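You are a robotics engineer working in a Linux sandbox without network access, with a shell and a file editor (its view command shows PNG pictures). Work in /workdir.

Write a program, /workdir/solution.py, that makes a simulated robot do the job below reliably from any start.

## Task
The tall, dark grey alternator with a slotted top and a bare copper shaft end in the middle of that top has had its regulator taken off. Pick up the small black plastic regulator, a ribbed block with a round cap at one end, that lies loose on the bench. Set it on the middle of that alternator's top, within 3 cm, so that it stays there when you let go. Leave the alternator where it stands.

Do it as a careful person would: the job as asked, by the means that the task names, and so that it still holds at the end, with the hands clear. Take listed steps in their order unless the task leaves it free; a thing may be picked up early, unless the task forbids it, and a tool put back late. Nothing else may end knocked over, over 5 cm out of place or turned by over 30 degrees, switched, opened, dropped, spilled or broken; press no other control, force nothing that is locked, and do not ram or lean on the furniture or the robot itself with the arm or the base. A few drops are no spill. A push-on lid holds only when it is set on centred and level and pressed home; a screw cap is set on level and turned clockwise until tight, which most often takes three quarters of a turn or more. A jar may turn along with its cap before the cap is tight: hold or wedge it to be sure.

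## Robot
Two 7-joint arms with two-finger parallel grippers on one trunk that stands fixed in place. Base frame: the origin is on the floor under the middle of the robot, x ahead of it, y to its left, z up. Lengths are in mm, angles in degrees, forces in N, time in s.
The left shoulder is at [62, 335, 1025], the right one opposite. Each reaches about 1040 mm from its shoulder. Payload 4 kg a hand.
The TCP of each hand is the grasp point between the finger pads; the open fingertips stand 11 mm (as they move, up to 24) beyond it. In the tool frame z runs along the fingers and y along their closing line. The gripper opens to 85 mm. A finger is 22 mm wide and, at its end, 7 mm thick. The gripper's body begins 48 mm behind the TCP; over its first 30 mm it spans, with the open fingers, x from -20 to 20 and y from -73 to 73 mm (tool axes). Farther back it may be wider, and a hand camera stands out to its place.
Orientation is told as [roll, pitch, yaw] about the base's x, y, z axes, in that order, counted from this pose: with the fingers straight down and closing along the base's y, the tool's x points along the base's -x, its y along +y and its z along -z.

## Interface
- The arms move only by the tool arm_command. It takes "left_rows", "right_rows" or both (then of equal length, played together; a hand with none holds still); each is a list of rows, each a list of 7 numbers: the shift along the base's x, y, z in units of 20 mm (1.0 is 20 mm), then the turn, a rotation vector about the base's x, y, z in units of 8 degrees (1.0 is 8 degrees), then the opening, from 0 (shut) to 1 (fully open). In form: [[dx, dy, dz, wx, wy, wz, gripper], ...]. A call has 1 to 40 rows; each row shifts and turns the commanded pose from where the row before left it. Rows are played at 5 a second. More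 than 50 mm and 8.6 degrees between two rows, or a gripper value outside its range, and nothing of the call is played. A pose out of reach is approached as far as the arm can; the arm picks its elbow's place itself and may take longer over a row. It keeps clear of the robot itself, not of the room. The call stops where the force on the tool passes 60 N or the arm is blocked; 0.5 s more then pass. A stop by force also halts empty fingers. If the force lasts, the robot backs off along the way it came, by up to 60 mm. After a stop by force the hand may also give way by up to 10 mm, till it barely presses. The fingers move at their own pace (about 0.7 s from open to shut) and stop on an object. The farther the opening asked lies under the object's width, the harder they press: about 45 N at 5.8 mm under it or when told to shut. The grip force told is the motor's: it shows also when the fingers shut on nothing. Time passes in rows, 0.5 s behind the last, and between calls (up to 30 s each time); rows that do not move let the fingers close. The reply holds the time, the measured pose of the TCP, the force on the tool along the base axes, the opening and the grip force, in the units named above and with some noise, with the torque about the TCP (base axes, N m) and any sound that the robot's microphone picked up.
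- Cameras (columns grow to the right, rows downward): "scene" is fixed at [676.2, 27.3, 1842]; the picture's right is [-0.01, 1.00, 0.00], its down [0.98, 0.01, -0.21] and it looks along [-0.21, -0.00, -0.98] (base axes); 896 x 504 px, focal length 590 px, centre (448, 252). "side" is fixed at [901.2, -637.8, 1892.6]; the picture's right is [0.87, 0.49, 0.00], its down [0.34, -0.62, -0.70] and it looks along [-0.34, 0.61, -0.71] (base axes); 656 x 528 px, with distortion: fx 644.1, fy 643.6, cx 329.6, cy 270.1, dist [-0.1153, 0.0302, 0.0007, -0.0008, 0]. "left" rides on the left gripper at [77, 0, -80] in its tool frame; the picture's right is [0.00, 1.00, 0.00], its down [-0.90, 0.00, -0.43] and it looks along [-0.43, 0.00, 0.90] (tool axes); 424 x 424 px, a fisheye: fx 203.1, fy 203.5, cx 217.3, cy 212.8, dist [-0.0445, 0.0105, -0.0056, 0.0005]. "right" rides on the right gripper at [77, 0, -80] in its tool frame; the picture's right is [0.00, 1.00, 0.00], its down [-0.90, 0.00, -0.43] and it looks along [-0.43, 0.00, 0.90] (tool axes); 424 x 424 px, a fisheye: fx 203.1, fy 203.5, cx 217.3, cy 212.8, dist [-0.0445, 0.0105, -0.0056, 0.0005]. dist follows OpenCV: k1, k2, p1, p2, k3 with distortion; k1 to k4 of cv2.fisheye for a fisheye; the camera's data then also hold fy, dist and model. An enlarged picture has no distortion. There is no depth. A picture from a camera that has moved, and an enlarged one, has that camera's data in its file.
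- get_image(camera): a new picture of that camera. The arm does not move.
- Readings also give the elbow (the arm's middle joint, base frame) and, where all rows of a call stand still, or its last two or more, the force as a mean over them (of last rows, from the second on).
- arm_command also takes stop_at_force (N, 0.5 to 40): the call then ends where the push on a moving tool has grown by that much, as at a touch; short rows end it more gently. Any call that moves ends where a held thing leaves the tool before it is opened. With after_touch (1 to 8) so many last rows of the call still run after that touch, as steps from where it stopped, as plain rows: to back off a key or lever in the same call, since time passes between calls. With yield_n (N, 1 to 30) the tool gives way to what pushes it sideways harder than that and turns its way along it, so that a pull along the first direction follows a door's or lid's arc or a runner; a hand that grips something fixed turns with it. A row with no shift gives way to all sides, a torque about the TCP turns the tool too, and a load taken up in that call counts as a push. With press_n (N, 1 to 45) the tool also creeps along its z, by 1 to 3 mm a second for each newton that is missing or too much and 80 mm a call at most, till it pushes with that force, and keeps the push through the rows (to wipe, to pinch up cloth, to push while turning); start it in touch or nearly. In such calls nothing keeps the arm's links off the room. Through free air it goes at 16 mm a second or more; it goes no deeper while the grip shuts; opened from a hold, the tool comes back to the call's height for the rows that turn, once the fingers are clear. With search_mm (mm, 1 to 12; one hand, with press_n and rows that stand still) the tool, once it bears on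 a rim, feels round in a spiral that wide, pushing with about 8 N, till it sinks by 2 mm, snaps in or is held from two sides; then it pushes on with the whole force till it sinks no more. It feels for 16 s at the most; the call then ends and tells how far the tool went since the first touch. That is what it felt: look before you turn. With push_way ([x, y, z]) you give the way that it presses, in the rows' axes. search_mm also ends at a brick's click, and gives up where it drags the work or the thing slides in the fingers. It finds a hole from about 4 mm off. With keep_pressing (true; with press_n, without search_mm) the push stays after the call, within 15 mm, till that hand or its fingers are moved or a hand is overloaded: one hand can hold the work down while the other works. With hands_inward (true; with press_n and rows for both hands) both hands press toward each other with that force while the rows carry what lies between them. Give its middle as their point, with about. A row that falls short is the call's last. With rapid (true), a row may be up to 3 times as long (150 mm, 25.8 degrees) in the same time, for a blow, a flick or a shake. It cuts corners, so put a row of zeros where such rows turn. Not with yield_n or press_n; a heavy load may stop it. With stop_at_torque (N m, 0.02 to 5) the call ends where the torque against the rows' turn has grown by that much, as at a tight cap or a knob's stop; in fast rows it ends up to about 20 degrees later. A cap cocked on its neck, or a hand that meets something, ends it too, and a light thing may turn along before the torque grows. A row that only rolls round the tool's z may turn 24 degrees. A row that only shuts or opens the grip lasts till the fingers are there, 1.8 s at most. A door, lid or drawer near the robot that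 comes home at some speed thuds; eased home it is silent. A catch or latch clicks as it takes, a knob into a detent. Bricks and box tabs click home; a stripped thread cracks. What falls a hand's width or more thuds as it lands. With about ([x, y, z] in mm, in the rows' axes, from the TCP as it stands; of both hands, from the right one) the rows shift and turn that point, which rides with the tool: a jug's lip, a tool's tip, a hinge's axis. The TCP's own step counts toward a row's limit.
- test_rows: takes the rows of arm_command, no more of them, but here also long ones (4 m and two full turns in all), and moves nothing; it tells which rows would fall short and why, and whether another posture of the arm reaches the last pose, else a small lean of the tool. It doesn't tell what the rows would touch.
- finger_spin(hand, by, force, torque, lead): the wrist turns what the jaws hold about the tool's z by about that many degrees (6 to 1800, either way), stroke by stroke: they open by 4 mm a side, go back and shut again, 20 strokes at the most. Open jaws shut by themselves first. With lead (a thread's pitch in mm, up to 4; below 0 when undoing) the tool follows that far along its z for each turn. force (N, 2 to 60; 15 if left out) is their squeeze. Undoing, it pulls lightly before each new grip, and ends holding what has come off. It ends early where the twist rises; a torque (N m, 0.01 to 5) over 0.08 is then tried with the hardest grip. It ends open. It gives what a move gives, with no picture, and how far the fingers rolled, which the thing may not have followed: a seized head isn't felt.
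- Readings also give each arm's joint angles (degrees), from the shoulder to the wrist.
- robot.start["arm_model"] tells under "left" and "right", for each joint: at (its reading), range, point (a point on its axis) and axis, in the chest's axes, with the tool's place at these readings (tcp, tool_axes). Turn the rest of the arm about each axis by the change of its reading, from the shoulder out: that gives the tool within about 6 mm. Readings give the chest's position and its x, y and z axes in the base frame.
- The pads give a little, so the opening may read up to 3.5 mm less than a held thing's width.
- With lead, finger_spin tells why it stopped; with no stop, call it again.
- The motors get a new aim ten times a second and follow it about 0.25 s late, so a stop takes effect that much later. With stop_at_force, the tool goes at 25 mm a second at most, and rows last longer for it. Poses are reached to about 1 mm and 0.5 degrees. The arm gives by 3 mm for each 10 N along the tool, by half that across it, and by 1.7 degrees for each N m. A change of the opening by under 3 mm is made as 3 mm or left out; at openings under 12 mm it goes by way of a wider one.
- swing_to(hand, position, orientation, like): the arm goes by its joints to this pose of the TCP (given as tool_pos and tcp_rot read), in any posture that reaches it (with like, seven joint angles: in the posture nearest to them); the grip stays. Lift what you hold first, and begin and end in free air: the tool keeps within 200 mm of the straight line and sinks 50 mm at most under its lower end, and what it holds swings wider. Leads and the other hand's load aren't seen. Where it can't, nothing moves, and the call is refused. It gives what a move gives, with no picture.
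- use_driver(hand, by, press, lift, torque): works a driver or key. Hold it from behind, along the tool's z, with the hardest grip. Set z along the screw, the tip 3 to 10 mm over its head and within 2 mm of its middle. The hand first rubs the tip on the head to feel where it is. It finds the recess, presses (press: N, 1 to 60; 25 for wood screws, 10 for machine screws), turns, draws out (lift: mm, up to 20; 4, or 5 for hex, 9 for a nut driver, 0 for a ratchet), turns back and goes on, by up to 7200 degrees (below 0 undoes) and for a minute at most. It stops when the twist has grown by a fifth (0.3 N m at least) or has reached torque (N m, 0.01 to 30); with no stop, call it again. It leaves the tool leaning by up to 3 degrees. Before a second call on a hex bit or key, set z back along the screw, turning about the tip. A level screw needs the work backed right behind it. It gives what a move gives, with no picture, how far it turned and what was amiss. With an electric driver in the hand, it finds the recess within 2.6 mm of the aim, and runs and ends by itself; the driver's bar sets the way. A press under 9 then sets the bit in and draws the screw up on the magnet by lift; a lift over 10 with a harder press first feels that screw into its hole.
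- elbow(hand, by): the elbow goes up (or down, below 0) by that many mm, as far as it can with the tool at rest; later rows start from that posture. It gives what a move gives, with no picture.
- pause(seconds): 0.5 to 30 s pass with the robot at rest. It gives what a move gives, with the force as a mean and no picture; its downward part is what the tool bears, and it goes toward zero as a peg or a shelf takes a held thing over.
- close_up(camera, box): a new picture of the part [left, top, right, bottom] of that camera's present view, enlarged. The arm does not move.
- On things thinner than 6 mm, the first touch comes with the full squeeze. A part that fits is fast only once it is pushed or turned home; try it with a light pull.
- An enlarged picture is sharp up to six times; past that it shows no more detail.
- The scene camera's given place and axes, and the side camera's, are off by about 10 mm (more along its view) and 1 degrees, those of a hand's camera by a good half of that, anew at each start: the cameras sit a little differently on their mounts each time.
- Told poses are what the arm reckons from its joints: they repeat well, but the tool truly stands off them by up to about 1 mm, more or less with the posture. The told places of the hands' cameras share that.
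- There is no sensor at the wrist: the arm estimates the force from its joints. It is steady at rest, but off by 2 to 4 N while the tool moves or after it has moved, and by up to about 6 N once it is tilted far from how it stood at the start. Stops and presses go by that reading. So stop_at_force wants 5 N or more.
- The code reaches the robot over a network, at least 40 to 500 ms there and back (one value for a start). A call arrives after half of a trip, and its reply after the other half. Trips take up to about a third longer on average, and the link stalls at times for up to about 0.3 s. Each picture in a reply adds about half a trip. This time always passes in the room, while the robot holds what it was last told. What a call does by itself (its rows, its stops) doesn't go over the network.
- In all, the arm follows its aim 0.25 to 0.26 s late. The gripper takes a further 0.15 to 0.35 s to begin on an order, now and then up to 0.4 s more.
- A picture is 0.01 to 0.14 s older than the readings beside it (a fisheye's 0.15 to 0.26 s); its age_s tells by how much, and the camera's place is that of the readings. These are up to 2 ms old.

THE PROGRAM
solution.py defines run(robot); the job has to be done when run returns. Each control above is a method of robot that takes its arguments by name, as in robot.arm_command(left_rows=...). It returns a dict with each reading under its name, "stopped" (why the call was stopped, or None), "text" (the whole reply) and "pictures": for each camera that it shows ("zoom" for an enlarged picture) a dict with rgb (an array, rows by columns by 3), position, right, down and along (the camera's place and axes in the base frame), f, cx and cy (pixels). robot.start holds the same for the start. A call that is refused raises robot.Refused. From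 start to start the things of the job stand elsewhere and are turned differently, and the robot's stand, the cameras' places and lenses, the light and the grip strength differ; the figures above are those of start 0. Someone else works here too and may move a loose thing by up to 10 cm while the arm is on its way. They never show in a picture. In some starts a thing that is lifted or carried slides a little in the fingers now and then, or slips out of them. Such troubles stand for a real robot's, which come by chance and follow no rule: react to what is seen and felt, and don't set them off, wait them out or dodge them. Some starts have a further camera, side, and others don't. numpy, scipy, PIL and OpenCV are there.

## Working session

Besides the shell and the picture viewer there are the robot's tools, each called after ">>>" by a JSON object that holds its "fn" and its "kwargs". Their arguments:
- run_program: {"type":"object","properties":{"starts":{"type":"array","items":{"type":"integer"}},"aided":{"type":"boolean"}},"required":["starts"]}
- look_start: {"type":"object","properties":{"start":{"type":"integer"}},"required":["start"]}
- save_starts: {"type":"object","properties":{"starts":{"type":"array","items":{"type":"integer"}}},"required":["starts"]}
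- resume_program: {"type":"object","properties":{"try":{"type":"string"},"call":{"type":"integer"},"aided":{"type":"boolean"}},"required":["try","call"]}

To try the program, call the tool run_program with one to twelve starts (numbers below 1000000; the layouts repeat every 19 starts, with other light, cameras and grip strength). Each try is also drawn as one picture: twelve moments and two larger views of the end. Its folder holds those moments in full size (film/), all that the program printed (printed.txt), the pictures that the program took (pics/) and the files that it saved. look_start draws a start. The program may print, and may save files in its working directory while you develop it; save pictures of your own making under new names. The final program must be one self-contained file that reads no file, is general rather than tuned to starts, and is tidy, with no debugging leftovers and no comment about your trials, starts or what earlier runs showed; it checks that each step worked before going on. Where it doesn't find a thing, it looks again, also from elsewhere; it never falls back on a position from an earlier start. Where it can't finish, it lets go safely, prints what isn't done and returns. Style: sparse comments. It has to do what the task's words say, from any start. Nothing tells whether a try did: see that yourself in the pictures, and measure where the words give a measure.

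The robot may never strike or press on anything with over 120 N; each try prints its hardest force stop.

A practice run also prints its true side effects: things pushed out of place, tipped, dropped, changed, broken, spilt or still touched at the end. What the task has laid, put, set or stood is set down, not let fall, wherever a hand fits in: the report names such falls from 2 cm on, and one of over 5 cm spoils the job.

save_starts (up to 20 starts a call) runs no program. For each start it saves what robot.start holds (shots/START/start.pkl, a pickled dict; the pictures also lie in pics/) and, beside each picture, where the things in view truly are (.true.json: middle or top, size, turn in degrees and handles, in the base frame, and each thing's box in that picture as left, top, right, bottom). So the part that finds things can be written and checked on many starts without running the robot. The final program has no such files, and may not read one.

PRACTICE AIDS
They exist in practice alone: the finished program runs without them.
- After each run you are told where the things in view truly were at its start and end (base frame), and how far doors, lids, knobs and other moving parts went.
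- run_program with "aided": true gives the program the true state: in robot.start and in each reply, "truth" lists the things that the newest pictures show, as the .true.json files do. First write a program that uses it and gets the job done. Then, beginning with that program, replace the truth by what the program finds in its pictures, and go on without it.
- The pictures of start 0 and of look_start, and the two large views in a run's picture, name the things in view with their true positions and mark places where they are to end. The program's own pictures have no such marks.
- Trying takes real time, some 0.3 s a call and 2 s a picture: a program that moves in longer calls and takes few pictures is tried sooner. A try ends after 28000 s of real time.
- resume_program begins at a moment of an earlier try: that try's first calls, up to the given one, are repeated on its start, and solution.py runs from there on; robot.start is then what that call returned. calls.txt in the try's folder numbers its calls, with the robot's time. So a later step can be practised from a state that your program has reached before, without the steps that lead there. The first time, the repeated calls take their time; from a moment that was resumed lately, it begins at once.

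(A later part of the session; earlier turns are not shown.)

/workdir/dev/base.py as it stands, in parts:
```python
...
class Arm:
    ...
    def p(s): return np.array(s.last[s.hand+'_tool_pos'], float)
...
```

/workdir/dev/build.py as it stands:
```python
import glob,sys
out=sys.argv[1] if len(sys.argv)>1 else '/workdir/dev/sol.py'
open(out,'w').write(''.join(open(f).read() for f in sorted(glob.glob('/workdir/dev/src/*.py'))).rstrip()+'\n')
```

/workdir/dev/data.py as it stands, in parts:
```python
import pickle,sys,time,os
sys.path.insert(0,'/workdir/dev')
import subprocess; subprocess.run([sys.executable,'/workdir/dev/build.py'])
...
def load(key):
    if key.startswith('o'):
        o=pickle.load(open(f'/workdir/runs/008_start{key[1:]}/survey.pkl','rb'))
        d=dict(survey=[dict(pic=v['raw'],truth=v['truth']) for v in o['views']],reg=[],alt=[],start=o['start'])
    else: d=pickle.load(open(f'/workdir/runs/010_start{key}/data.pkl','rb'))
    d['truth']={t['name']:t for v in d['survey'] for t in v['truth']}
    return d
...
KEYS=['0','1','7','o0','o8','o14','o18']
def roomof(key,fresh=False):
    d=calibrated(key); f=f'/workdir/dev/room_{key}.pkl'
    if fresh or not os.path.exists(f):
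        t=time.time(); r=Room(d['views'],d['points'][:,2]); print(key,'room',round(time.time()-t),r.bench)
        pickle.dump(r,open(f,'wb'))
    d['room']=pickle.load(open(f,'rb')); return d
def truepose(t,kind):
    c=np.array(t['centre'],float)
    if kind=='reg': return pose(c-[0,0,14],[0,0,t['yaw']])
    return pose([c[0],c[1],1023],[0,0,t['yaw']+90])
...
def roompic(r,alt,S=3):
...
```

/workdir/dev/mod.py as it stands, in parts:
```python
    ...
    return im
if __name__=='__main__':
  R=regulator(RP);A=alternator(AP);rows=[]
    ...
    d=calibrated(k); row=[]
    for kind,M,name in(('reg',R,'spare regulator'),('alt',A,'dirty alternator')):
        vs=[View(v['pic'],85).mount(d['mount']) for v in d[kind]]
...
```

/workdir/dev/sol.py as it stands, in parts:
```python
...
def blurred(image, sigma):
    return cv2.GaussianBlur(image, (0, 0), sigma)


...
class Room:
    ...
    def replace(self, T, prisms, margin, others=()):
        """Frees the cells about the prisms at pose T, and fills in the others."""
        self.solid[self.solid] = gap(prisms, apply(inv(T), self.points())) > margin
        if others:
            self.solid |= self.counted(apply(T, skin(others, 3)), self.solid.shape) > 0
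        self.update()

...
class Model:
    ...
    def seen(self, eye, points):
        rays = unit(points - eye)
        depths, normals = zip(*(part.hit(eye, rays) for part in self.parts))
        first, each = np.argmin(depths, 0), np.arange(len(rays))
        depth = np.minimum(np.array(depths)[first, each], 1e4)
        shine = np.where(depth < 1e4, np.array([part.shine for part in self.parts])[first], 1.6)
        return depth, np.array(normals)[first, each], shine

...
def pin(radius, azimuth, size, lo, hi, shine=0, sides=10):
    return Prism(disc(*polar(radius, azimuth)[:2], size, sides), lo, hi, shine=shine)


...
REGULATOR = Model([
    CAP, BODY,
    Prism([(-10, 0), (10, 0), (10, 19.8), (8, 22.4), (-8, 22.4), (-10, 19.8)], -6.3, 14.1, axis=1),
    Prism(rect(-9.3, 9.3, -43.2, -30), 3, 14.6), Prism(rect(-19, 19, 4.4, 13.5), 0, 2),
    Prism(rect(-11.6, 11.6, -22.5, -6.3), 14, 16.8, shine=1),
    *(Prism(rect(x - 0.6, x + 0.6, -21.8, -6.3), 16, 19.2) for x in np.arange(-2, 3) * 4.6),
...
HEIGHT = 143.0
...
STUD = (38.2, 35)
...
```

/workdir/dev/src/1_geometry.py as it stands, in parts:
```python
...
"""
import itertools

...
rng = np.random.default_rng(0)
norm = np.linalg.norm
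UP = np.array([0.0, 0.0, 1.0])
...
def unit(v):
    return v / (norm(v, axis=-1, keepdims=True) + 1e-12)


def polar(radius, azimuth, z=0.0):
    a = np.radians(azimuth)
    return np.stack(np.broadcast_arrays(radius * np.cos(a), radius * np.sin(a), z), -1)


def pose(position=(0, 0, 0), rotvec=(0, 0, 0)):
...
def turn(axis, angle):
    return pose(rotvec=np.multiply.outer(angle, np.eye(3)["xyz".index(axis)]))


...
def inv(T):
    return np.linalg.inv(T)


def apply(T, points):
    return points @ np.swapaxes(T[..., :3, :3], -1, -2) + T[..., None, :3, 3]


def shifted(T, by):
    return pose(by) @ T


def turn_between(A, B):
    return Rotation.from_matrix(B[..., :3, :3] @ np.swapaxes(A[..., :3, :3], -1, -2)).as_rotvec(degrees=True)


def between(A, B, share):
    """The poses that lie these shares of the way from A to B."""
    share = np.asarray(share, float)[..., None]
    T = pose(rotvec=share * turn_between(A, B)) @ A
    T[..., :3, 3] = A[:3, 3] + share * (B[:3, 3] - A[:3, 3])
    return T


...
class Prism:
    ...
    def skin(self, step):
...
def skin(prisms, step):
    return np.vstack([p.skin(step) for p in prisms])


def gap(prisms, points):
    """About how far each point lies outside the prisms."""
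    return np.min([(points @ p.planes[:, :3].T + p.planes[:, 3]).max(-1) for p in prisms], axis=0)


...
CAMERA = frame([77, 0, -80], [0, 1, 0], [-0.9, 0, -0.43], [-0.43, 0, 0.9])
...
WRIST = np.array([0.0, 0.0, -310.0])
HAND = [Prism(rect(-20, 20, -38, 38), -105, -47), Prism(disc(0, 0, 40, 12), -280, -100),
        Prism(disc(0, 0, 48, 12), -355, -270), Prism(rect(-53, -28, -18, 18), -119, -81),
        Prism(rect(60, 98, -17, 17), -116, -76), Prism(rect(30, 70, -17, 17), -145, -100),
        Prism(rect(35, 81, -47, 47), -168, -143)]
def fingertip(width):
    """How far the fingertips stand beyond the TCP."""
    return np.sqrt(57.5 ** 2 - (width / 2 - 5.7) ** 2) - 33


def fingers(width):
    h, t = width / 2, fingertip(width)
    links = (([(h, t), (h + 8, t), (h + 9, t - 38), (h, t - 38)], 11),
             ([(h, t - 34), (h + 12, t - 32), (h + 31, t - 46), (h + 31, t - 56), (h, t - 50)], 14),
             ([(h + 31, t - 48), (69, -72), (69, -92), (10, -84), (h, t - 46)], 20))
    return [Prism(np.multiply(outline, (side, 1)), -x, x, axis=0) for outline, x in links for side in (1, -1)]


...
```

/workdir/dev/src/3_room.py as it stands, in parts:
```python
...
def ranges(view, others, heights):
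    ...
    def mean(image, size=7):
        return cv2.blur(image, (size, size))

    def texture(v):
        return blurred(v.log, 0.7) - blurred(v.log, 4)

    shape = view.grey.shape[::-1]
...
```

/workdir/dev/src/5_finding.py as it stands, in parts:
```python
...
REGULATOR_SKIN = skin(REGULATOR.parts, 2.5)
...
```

```bash
cd /workdir; sed -i '/print(\[round(float(scores/d' dev/src/5_finding.py
cat > dev/src/6_planning.py <<'EOF'

# Planning

# Where the fingers can hold the regulator: middle, closing direction, width, height, merit.
HOLDS = [((0, -13.5, 0), 0, 42.0, 15, 6.0)] + [((0, 28.7, 0), a, 29.0, 28, -abs(a) / 15) for a in range(-45, 46, 15)]
BALANCE = np.array([0.0, -2.0, 0.0])
SEAT = np.array([2.5, 0.0, 0.0])
TOP_SOLIDS = [pin(0, 0, 66, -HEIGHT, -26, sides=24), pin(0, 0, 54, -30, -7, sides=24), pin(*STUD, 4, -8, 9)]
SPARE, RELEASE, STAND_OFF, LIFT, HOVER = 22.0, 14.0, 55.0, 15.0, 28.0


@functools.cache
def hand_points(width):
    return np.vstack([skin(HAND, 16), skin(fingers(width)[:2], 6), skin(fingers(width)[2:], 11)])


def backed(T, by):
    return T @ pose([0, 0, -by])


def legs(path, step, angle):
    """The poses along a path, no farther apart than that."""
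    poses = []
    for A, B in zip(path, path[1:]):
        n = int(max(norm(B[:3, 3] - A[:3, 3]) / step, norm(turn_between(A, B)) / angle)) + 1
        poses.append(between(A, B, np.arange(1, n + 1) / n))
    return np.concatenate(poses)


class Planner:
    def __init__(self, room, shoulder):
        self.room, self.shoulder = room, shoulder

    def posture(self, T):
        """With the elbow up: wrist, elbow, the wrist's bend and the last joint's angle."""
        upper, lower = 421.0, 314.0
        wrist = apply(T, WRIST[None])[..., 0, :]
        span, way = norm(wrist - self.shoulder, axis=-1, keepdims=True), unit(wrist - self.shoulder)
        out = (span ** 2 + upper ** 2 - lower ** 2) / (2 * span)
        elbow = self.shoulder + way * out + unit(UP - way * way[..., 2:]) * np.sqrt(np.maximum(upper ** 2 - out ** 2, 0))
        x, y, z = np.einsum("...i,...ij->j...", unit(wrist - elbow), T[..., :3, :3])
        return wrist, elbow, np.degrees(np.arccos(z)), -np.degrees(np.arctan2(y, x))

    def reach(self, T):
        """How far the arm is from its limits; below 0 it is past them."""
        wrist, _, bend, roll = self.posture(T)
        return np.min([724 - norm(wrist - self.shoulder, axis=-1), 113 - bend, bend - 12, 165 - np.abs(roll)], axis=0)

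    def slack(self, T, body):
        """The room that is left about the body's points and the forearm, beyond what they need."""
        points, need = apply(T, body), np.clip(0.1 * norm(body, axis=1), 4, 12)
        wrist, elbow, _, _ = self.posture(T)
        forearm = wrist[..., None, :] + np.linspace(0.1, 1, 10)[:, None] * (elbow - wrist)[..., None, :]
        bench = 4 * (points[..., 2] - self.room.bench - need + 2)
        return np.minimum(np.minimum(self.room.gap(points) - need, bench).min(-1), self.room.gap(forearm).min(-1) - 60)

    def route(self, start, goal, body):
        """A short path with room about it, found by nudging two stops on the way. Returns it and its least room."""
        def judged(stops):
            path = [start, *(shifted(between(start, goal, np.clip(s[3] / 100, 0, 1)), s[:3]) for s in stops), goal]
            poses = legs(path, 12, 4)
            left = np.minimum(self.slack(poses, body), 3 * self.reach(poses))
            return len(poses) + (np.maximum(14 - left, 0) ** 2).sum() / 8 + 20 * max(-left.min(), 0), path, left.min()

        firsts = [np.array([[*(-a * start[:3, 2] + b * UP), 0], [*(-a * goal[:3, 2] + b * UP), 100]])
                  for a, b in ((0, 0), (60, 0), (130, 0), (0, 80))]
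        (cost, path, left), stops = min(((judged(s), s) for s in firsts), key=lambda j: j[0][0])
        for size in np.repeat(np.geomspace(60, 8, 20), 8):
            trial = stops + rng.normal(0, size, (2, 4)) * (rng.random((2, 4)) < 0.5)
            result = judged(trial)
            if result[0] < cost:
                (cost, path, left), stops = result, trial
        return path, left

    def placing(self, alternator, held, width, roll):
        """The best tool pose that sets the held regulator level on the shaft, and its merit."""
        yaws = np.arange(0, 360, 4.0)
        seated = pose(SEAT) @ turn("z", yaws) @ pose(-BALANCE)
        tools = alternator @ seated @ inv(held)
        stud = polar(*STUD, np.arange(0, 10, 3.0))
        part = gap(REGULATOR.parts, apply(inv(seated), stud)).min(-1) - 4
        jaws = gap(fingers(width) + fingers(width + RELEASE), apply(inv(tools) @ alternator, stud)).min(-1) - 4
        reach = np.minimum(self.reach(tools), self.reach(shifted(tools, HOVER * UP)))
        slack = self.slack(shifted(tools, 10 * UP), hand_points(width))
        merit = (np.minimum(np.minimum(part, jaws), 8) + 4 * np.abs(np.sin(np.radians(yaws))) + np.minimum(reach, 10) / 3
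                 - np.abs(self.posture(tools)[3] - roll) / 25)
        merit[(reach < 0) | (np.minimum(part, jaws) < 2) | (slack < 0)] = -np.inf
        return tools[merit.argmax()], merit.max()

    def grasps(self, part):
        """Tool poses that hold the part well and touch nothing else: (merit, pose, width)."""
        found = []
        for middle, angle, width, height, merit in HOLDS:
            tip = fingertip(width)
            line = np.linspace([0, 0, 1], [0, 0, height - 1], height - 1) + middle
            for tilt in np.arange(0, 360, 6.0):
                aimed = part @ pose(middle) @ turn("z", angle - 90) @ turn("x", 180) @ turn("y", tilt)
                if aimed[2, 2] > -0.35:
                    continue
                level = unit(np.cross(aimed[:3, 1], UP))
                rise = np.cross(level, aimed[:3, 1])
                corner = apply(aimed, np.array([(x, 0, tip) for x in (-11, 11)]))
                corner = corner[corner[:, 2].argmin()] - aimed[:3, 3]
                floor = apply(part, line)[:, 2].min() - 1 - aimed[2, 3]
                tools = shifted(aimed, [a * level + (floor + b) * rise - corner for a in range(-14, 15, 2) for b in (5, 9, 14)])
                x, _, z = np.moveaxis(apply(inv(tools) @ part, line), -1, 0)
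                cover = np.clip(np.minimum(11 - np.abs(x), tip - z) / 5, 0, 1).sum(1)
                x, y, z = np.moveaxis(apply(inv(tools) @ part, REGULATOR_SKIN), -1, 0)
                in_way = ((np.abs(x) < 13) & (z < tip + 2) & (np.abs(y) > width / 2 + 1)) | ((z < -38) & (np.abs(x) < 25))
                cover[in_way.any(1)] = 0
                if cover.max() >= 4:
                    found += [(merit + min(cover.max(), 8), tools[cover.argmax()] @ turn("z", spin), width) for spin in (0, 180)]
        return found

    def picks(self, part, alternator, roll):
        """Grasps with room about them from which the regulator can be placed, the best first."""
        found = []
        for merit, tool, width in self.grasps(part):
            poses = np.array([tool, shifted(tool, LIFT * UP), backed(tool, STAND_OFF / 2), backed(tool, STAND_OFF)])
            if self.reach(poses).min() < 0:
                continue
            slack = self.slack(poses, hand_points(width + SPARE)).min()
            if slack < -1:
                continue
            own = self.posture(tool)[3]
            view = 4 * np.clip(unit(tool[:3, :3] @ CAMERA[:3, 3])[2], 0.5, 1) * 3
            merit += min(slack, 12) + view + self.placing(alternator, inv(tool) @ part, width, own)[1] - abs(own - roll) / 60
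            if np.isfinite(merit):
                found.append((merit, tool, width))
        return [pick[1:] for pick in sorted(found, key=lambda pick: -pick[0])]

EOF
sed -i 's/^import itertools$/import functools\nimport itertools/' dev/src/1_geometry.py
cat > dev/plantest.py <<'EOF'
import sys; sys.path.insert(0,'/workdir/dev')
from data import *
def prep(k):
    d=roomof(k); r=d['room']; A=truepose(d['truth']['dirty alternator'],'alt'); T=truepose(d['truth']['spare regulator'],'reg')
    A[2,3]=r.bench+143; T[2,3]=r.bench
    r.replace(A,[pin(0,0,72,-26,25,sides=24)],0,TOP_SOLIDS); r.replace(T,REGULATOR.parts,10)
    return d,r,A,T,Planner(r,np.array([62,335,1025.]))
def desc(P,tool,T):
    z=-tool[:3,2]; h=inv(T)@tool
    return f"lean {np.degrees(np.arccos(z[2])):.0f} az {np.degrees(np.arctan2(z[1],z[0]))%360:.0f} {'flip' if tool[2,0]>0 else 'low'} roll {P.posture(tool)[3]:.0f} reach {P.reach(tool):.0f}"
if __name__=='__main__':
  for k in KEYS:
    d,r,A,T,P=prep(k); t=time.time(); pk=P.picks(T,A,-90); print(k,T[:2,3],len(pk),round(time.time()-t,1),len(hand_points(42.)))
    for tool,w in pk[:2]:
        held=inv(tool)@T; pl,m=P.placing(A,held,w,P.posture(tool)[3]); t=time.time()
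        body=np.vstack([hand_points(w),apply(held,REGULATOR_SKIN[::6])])
        path,left=P.route(shifted(tool,LIFT*UP),shifted(pl,HOVER*UP),body)
        print('   ',w,desc(P,tool,T),'slack',P.slack(tool,hand_points(w+SPARE)).round(1),'| place',desc(P,pl,T),round(m,1),'| route',round(left,1),[(p[:3,3]-tool[:3,3]).round().astype(int).tolist() for p in path[1:]],round(time.time()-t,1))
EOF
python3 dev/plantest.py
```

```text
0 [724. 144.] 11 0.7 1280
    29.0 lean 42 az 129 flip roll 94 reach 26 slack 8.2 | place lean 42 az 120 flip roll 66 reach 37 8.5 | route 14.8 [[-10, -29, 141], [-35, -80, 182], [-41, -148, 171]] 0.8
    29.0 lean 24 az 129 low roll -123 reach 39 slack 17.9 | place lean 24 az 120 low roll -137 reach 28 9.1 | route 13.3 [[-38, 6, 100], [-70, -49, 168], [-41, -148, 171]] 0.8
1 [702.  91.] 23 0.9 1280
    42.0 lean 42 az 184 flip roll -93 reach 13 slack 1.4 | place lean 42 az 186 flip roll -69 reach 44 11.9 | route 11.1 [[1, 19, 11], [-58, -65, 185], [-23, -149, 171]] 0.8
    42.0 lean 48 az 184 flip roll -118 reach 15 slack 1.9 | place lean 48 az 186 flip roll -80 reach 40 11.3 | route 11.0 [[-11, 32, 48], [-19, -82, 186], [-22, -149, 171]] 0.8
7 [762. 128.] 24 0.8 1280
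    29.0 lean 30 az 154 flip roll 21 reach 18 slack 16.7 | place lean 30 az 139 flip roll 22 reach 43 14.5 | route 14.0 [[-52, -25, 132], [-65, -77, 180], [-33, -127, 171]] 0.7
    29.0 lean 36 az 154 flip roll 33 reach 7 slack 20.7 | place lean 36 az 139 flip roll 27 reach 31 14.3 | route 14.9 [[-32, -9, 91], [-27, -43, 180], [-33, -126, 171]] 0.7
o0 [724. 144.] 11 0.7 1280
    29.0 lean 42 az 129 flip roll 94 reach 26 slack 8.2 | place lean 42 az 120 flip roll 66 reach 37 8.5 | route 14.1 [[-26, -26, 154], [-33, -110, 185], [-41, -148, 171]] 0.7
    29.0 lean 36 az 114 flip roll 90 reach 42 slack 4.9 | place lean 36 az 157 flip roll -13 reach 25 9.8 | route 13.7 [[-72, -42, 159], [-67, -85, 174], [-70, -165, 171]] 0.9
o8 [661.  76.] 22 0.9 1280
    42.0 lean 30 az 184 flip roll -61 reach 22 slack 1.1 | place lean 30 az 186 flip roll -59 reach 40 12.8 | route 14.0 [[-17, -48, 88], [-45, -104, 170], [-32, -184, 171]] 0.8
    42.0 lean 24 az 184 flip roll -48 reach 29 slack 3.2 | place lean 24 az 186 flip roll -54 reach 25 12.6 | route 10.3 [[-44, 4, 31], [-1, -70, 171], [-32, -184, 171]] 0.8
o14 [879. 138.] 0 0.5 1280
o18 [766. 129.] 1 0.5 1280
    29.0 lean 42 az 194 low roll 92 reach 20 slack -0.9 | place lean 42 az 177 low roll 110 reach 34 14.1 | route 9.4 [[-34, 0, 11], [-128, -63, 177], [-139, -175, 171]] 0.8
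```

```bash
cd /workdir; cat > /tmp/t.py <<'EOF'
import sys; sys.path.insert(0,'/workdir/dev')
from plantest import *
for k in sys.argv[1:]:
    d,r,A,T,P=prep(k); G=P.grasps(T); out=[]
    for merit,tool,w in G:
        body=hand_points(w+SPARE); pts=apply(tool,body); need=np.clip(0.1*norm(body,axis=1),4,12); g=r.gap(pts)-need; i=g.argmin()
        poses = np.array([tool, shifted(tool, LIFT * UP), backed(tool, STAND_OFF / 2), backed(tool, STAND_OFF)])
        out.append((min(P.reach(poses).min(),P.slack(poses,body).min()),f"{w} m{merit:.0f} {desc(P,tool,T)} slack {P.slack(poses,body).round()} at {body[i].round()} {(pts[i]-A[:3,3]*[1,1,0]).round()} place {P.placing(A,inv(tool)@T,w,0)[1]:.0f}"))
    print(k,len(G))
    for s,o in sorted(out,key=lambda o:-o[0])[:12]: print('  ',o)
EOF
python3 /tmp/t.py o14 o18 1
```

```text
o14 256
   29.0 m4 lean 60 az 120 flip roll 97 reach 43 slack [ -8. -10.  -8.  -7.] at [-53.  18. -81.] [ 87. 298. 912.] place 10
   29.0 m6 lean 48 az 120 flip roll 76 reach 19 slack [ -7. -11. -10. -11.] at [  73.   17. -116.] [ 116.  249. 1052.] place 12
   29.0 m6 lean 42 az 120 low roll -115 reach -0 slack [ -6.  -8.  -8. -11.] at [ 88. -17. -76.] [ 80. 311. 913.] place 8
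   29.0 m3 lean 66 az 120 flip roll 106 reach 44 slack [-11.  -8.  -6. -12.] at [-53.  18. -90.] [ 84. 303. 904.] place 9
   29.0 m6 lean 54 az 120 flip roll 87 reach 33 slack [-11. -11. -12.  -6.] at [  98.   17. -116.] [ 117.  248. 1066.] place 11
   29.0 m6 lean 48 az 120 low roll -104 reach 19 slack [-12. -12. -12. -12.] at [  81.   47. -168.] [101. 403. 972.] place 8
   29.0 m6 lean 42 az 120 flip roll 65 reach -0 slack [-12. -12. -12. -10.] at [  66.   31. -143.] [ 103.  244. 1066.] place 12
   29.0 m6 lean 36 az 120 low roll -125 reach -19 slack [ -2.  -9.  -8. -11.] at [ -27.  -27. -145.] [  99.  258. 1046.] place 4
   29.0 m6 lean 36 az 120 flip roll 55 reach -19 slack [-12. -12. -11. -10.] at [  66.   31. -143.] [ 112.  228. 1067.] place 12
   29.0 m6 lean 54 az 120 low roll -93 reach 33 slack [-31. -12. -12. -12.] at [ 73. -17. -76.] [ 83. 307. 905.] place 9
   29.0 m7 lean 66 az 105 flip roll 85 reach -20 slack [-22. -31. -12. -12.] at [ -35.  -20. -206.] [119. 425. 963.] place 6
   29.0 m7 lean 48 az 105 low roll -105 reach -36 slack [-20. -12. -12. -12.] at [  27.   27. -250.] [ 125.  431. 1058.] place 7
o18 256
   29.0 m7 lean 42 az 194 low roll 92 reach 20 slack [-1. -0. 11. 15.] at [  0. -56. -25.] [102. 127. 929.] place 10
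   29.0 m7 lean 66 az 194 flip roll -150 reach 15 slack [-3.  4.  6.  5.] at [-20. -64. -55.] [ 25. 232. 909.] place 10
   29.0 m8 lean 42 az 179 low roll 103 reach 5 slack [-3.  3. 13. 22.] at [ 20.  56. -27.] [ 73. 245. 917.] place 10
   29.0 m7 lean 60 az 194 flip roll -140 reach 25 slack [-2. -4.  7.  7.] at [ 98.  17. -76.] [  87.  164. 1030.] place 10
   29.0 m8 lean 36 az 179 low roll 132 reach 12 slack [-1. -6.  1. 15.] at [ -53.  -18. -106.] [  87.  170. 1028.] place 9
   29.0 m7 lean 36 az 194 low roll 109 reach 24 slack [-3. -7. -1. 11.] at [ -53.  -18. -106.] [  91.  164. 1028.] place 10
   29.0 m8 lean 60 az 179 flip roll -158 reach 7 slack [-8. -3. -1.  9.] at [-20. -61. -44.] [ 52. 250. 912.] place 10
   29.0 m8 lean 66 az 179 flip roll -165 reach -0 slack [-9. -6. -7. -2.] at [-20. -69. -72.] [ 24. 258. 916.] place 9
   29.0 m7 lean 42 az 164 low roll 169 reach -7 slack [-10.  -7.  -6.  17.] at [ 98.  17. -76.] [ -9. 240. 901.] place 9
   29.0 m4 lean 30 az 149 low roll -150 reach 15 slack [ -9. -11.  -7.  -4.] at [ -53.   18. -119.] [ 101.  215. 1050.] place 9
   29.0 m6 lean 36 az 149 low roll -137 reach 11 slack [-11.  -7.  -1.   6.] at [ 98.  -6. -76.] [ -5. 251. 924.] place 9
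   29.0 m8 lean 48 az 179 low roll 63 reach 6 slack [-11.   6.  13.  20.] at [ 20.  56. -27.] [ 69. 245. 913.] place 10
1 256
   29.0 m7 lean 36 az 169 low roll 150 reach 8 slack [13. 13. 17. 27.] at [-20. -69. -72.] [ 12.  89. 982.] place 8
   29.0 m7 lean 54 az 169 flip roll -156 reach 9 slack [ 7. 18. 14. 22.] at [-20. -69. -72.] [ -9. 234. 936.] place 10
   29.0 m6 lean 36 az 154 low roll -160 reach 5 slack [12. 23. 28. 41.] at [ 98.  17. -76.] [-48. 220. 916.] place 9
   29.0 m7 lean 30 az 169 low roll 161 reach 4 slack [12. 13. 17. 26.] at [-20. -69. -77.] [ 17.  88. 989.] place 8
   29.0 m6 lean 54 az 154 flip roll 162 reach 3 slack [ 9. 21. 17. 24.] at [-20. -61. -44.] [ 32. 231. 928.] place 10
   42.0 m11 lean 60 az 184 flip roll -151 reach 14 slack [ 3.  2.  7. 12.] at [ 20.  69. -77.] [-50.  74. 963.] place 9
   42.0 m11 lean 54 az 184 flip roll -138 reach 21 slack [ 2.  3.  6. 11.] at [ 20.  69. -77.] [-44.  75. 970.] place 9
   42.0 m12 lean 48 az 184 flip roll -118 reach 15 slack [ 2.  2.  7. 11.] at [  5.  69. -92.] [-56.  74. 975.] place 10
   42.0 m12 lean 42 az 184 low roll 87 reach 13 slack [ 1.  2.  5. 10.] at [  0. -69. -92.] [-50.  74. 979.] place 8
   42.0 m12 lean 42 az 184 flip roll -93 reach 13 slack [ 1.  2.  5. 10.] at [  0.  69. -92.] [-50.  74. 979.] place 10
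   29.0 m8 lean 18 az 184 low roll 148 reach 17 slack [ 1.  3.  3. 13.] at [ 20. -69. -92.] [ 12.  79. 994.] place -inf
   42.0 m13 lean 0 az 274 low roll 154 reach 11 slack [1. 1. 5. 9.] at [ 20. -69. -92.] [  -7.   77. 1001.] place -inf
```

```bash
cd /workdir; cat > /tmp/t.py <<'EOF'
import sys; sys.path.insert(0,'/workdir/dev')
from plantest import *
d,r,A,T,P=prep('o14')
a=roompic(r,A[:3,3],5)[:,:1700]
o=pickle.load(open('runs/008_start14/survey.pkl','rb'))['views']
b=np.hstack([cv2.resize(o[i]['raw']['rgb'][40:300,82:342,::-1],(566,566),interpolation=cv2.INTER_CUBIC) for i in (3,9,10)])
cv2.imwrite('pics/a.png',np.vstack([a[:,:1698],b]))
EOF
python3 /tmp/t.py
```

```text
(no output)
```

View /workdir/pics/a.png

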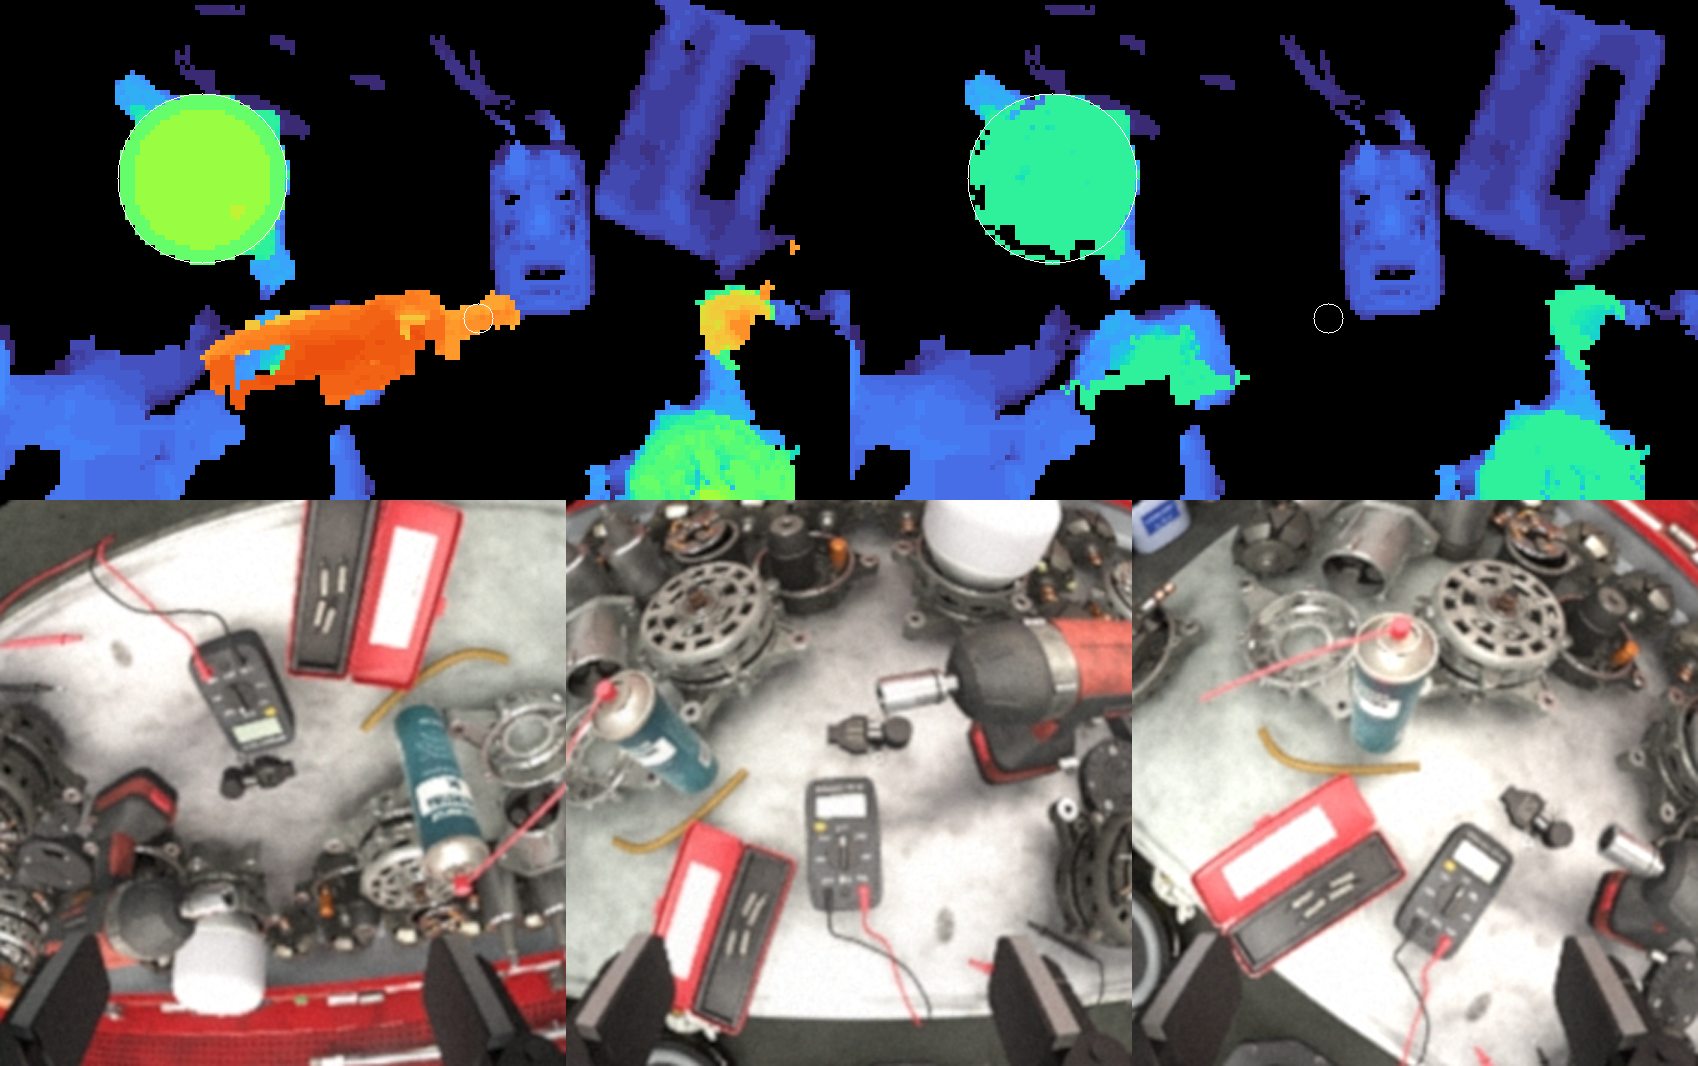

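```bash
cd /workdir; python3 - <<'EOF'
p='dev/src/3_room.py'; s=open(p).read()
s=s.replace('''        return blurred(v.log, 0.7) - blurred(v.log, 4)
''','''        without_red = np.log(v.rgb[..., 1:].mean(2) + 20)
        return blurred(without_red, 0.7) - blurred(without_red, 4)
''')
open(p,'w').write(s)
p='dev/src/6_planning.py'; s=open(p).read()
a=s.index('    def grasps('); 
s=s[:a]+'''    def picks(self, part, alternator, roll):
        """Grasps with room about them from which the regulator can be placed, the best first."""
        def judged(hold, choices):
            tools, widths, merit = holding(part, hold, choices)
            lifted, back = shifted(tools, LIFT * UP), backed(tools, STAND_OFF)
            reach = np.min([self.reach(T) for T in (tools, lifted, back)], axis=0)
            good = np.flatnonzero(np.isfinite(merit) & (reach > 0))
            open_hand, shut_hand = hand_points(HOLDS[hold][1] + SPARE), hand_points(HOLDS[hold][1])
            slack = np.min([self.slack(tools[good], open_hand), self.slack(back[good], open_hand),
                            self.slack(backed(tools[good], STAND_OFF / 2), open_hand), self.slack(lifted[good], shut_hand)], axis=0)
            camera_up = np.clip(tools[good, 2, :3] @ unit(CAMERA[:3, 3]), 0.5, 1)
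            merit = (merit[good] + np.minimum(slack, 10) + 2 * np.minimum(slack, 2) + 10 * camera_up
                     + np.minimum(reach[good], 10) / 4 - np.abs(self.posture(tools[good])[3] - roll) / 60)
            return merit, choices[good], tools[good], slack

        found = []
        for hold, (_, width, limits) in enumerate(HOLDS):
            limits = np.array([*limits, 180, 12, 8])
            for spin in (0, 180):
                choices = np.c_[rng.uniform(-1, 1, (6000, 5)) * limits, np.full(6000, spin)]
                merit, choices, tools, slack = judged(hold, choices)
                for size in (0.15, 0.1, 0.05):
                    best = choices[np.argsort(-merit)[:20]]
                    more = np.repeat(best, 20, axis=0)
                    more[:, :5] = np.clip(more[:, :5] + size * rng.normal(size=(len(more), 5)) * [40, 30, 60, 20, 20], -limits, limits)
                    merit, choices, tools, slack = judged(hold, np.vstack([best, more]))
                for i in np.argsort(-merit)[:20]:
                    onward = self.placing(alternator, inv(tools[i]) @ part, width, self.posture(tools[i])[3])[1]
                    found.append((merit[i] + onward, tools[i], width, choices[i], slack[i]))
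        return sorted(found, key=lambda pick: -pick[0])

'''
s=s.replace('''# Where the fingers can hold the regulator: middle, closing direction, width, height, merit.
HOLDS = [((0, -13.5, 0), 0, 42.0, 15, 6.0)] + [((0, 28.7, 0), a, 29.0, 28, -abs(a) / 15) for a in range(-45, 46, 15)]
''','''# What the fingers can hold, its width, and how far their closing line may be turned and slanted from x.
HOLDS = [(BODY, 42, (40, 4)), (CAP, 29, (50, 22))]
''')
s=s.replace('''class Planner:''','''def holding(part, hold, choices):
    """Tool poses, widths and merits of grasps: turn, slant, tilt, shift, rise and spin in each row of choices."""
    prism, width, _ = HOLDS[hold]
    angle, slant, tilt, shift, rise, spin = choices.T
    foot, height = prism.corners[prism.corners[:, 2] == 0], prism.corners[:, 2].max()
    extent = polar(1, angle) @ foot.T
    sides = foot[np.stack([extent.argmin(1), extent.argmax(1)], 1)]
    lines = (sides[:, :, None] + np.outer(np.arange(1, height), UP)).reshape(len(choices), -1, 3)
    tools = part @ pose(sides.mean(1) + height / 2 * UP) @ turn("z", angle - 90) @ turn("x", 180 + slant) @ turn("y", tilt)
    tips = np.array([(x, side * (w / 2 + y), fingertip(w)) for x in (-11, 11) for y in (0, 8)
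                     for side in (-1, 1) for w in (width, width + SPARE)])
    corners = apply(tools, tips)
    lowest = np.take_along_axis(corners, corners[..., 2:].argmin(1)[:, None], 1)[:, 0] - tools[:, :3, 3]
    level = unit(np.cross(tools[:, :3, 1], UP))
    upward = np.cross(level, tools[:, :3, 1])
    lift = (apply(part, foot)[:, 2].min() + 4.5 + np.abs(rise) - corners[..., 2].min(1)) / upward[:, 2]
    tools = shifted(tools, level * (shift - (lowest * level).sum(1))[:, None] + upward * lift[:, None]) @ turn("z", spin)

    local, tip = inv(tools) @ part, fingertip(width)
    x, _, z = np.moveaxis(apply(local, lines), -1, 0)
    cover = np.clip(np.minimum(11 - np.abs(x), tip - z) / 5, 0, 1).reshape(len(choices), 2, -1).sum(2).min(1)
    good = (cover >= 4) & (tools[:, 2, 2] < -0.35)
    rest = REGULATOR_SKIN[gap([prism], REGULATOR_SKIN) > 0.5]
    x, y, z = np.moveaxis(apply(local[good], rest), -1, 0)
    good[good] = ~(((np.abs(x) < 12.5) & (z < tip + 2) & (np.abs(y) > width / 2)) | ((z < -38) & (np.abs(x) < 25))).any(1)
    merit = np.minimum(cover, 8) + 6 * (prism is BODY) - np.abs(angle) / 15 - np.abs(slant) / 3
    return tools, width, np.where(good, merit, -np.inf)


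class Planner:''')
open(p,'w').write(s)
EOF
rm dev/room_*.pkl; cat > /tmp/t.py <<'EOF'
import sys; sys.path.insert(0,'/workdir/dev')
from plantest import *
ims=[]
for k in sys.argv[1:]:
    d,r,A,T,P=prep(k); t=time.time(); G=P.picks(T,A,-90); print(k,len(G),round(time.time()-t,1)); seen=set()
    ims.append(roompic(r,A[:3,3],3)[:,:510])
    for merit,tool,w,ch,sl in G:
        if (w,ch[5]) in seen: continue
        seen.add((w,ch[5]))
        body=hand_points(w+SPARE); pts=apply(tool,body); need=np.clip(0.1*norm(body,axis=1),4,12); g=r.gap(pts)-need; i=g.argmin()
        print(f"  {w} m{merit:.0f} {ch.round()} {desc(P,tool,T)} slack {sl:.1f} at {body[i].round()} {(pts[i]-A[:3,3]*[1,1,0]).round()}")
cv2.imwrite('pics/a.png',np.vstack([np.hstack(ims[:3]),np.hstack(ims[3:6])]))
EOF
python3 /tmp/t.py o14 o18 1 0 7 o8
```

```text
o14 room 22 881.8971491825776Traceback (most recent call last):
  File "/tmp/t.py", line 5, in <module>
    d,r,A,T,P=prep(k); t=time.time(); G=P.picks(T,A,-90); print(k,len(G),round(time.time()-t,1)); seen=set()
                                        ~~~~~~~^^^^^^^^^
  File "/workdir/dev/sol.py", line 795, in picks
    merit, choices, tools, slack = judged(hold, np.vstack([best, more]))
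                                   ~~~~~~^^^^^^^^^^^^^^^^^^^^^^^^^^^^^^^
  File "/workdir/dev/sol.py", line 773, in judged
    tools, widths, merit = holding(part, hold, choices)
                           ~~~~~~~^^^^^^^^^^^^^^^^^^^^^
  File "/workdir/dev/sol.py", line 688, in holding
    lines = (sides[:, :, None] + np.outer(np.arange(1, height), UP)).reshape(len(choices), -1, 3)
ValueError: cannot reshape array of size 0 into shape (0,newaxis,3)
```

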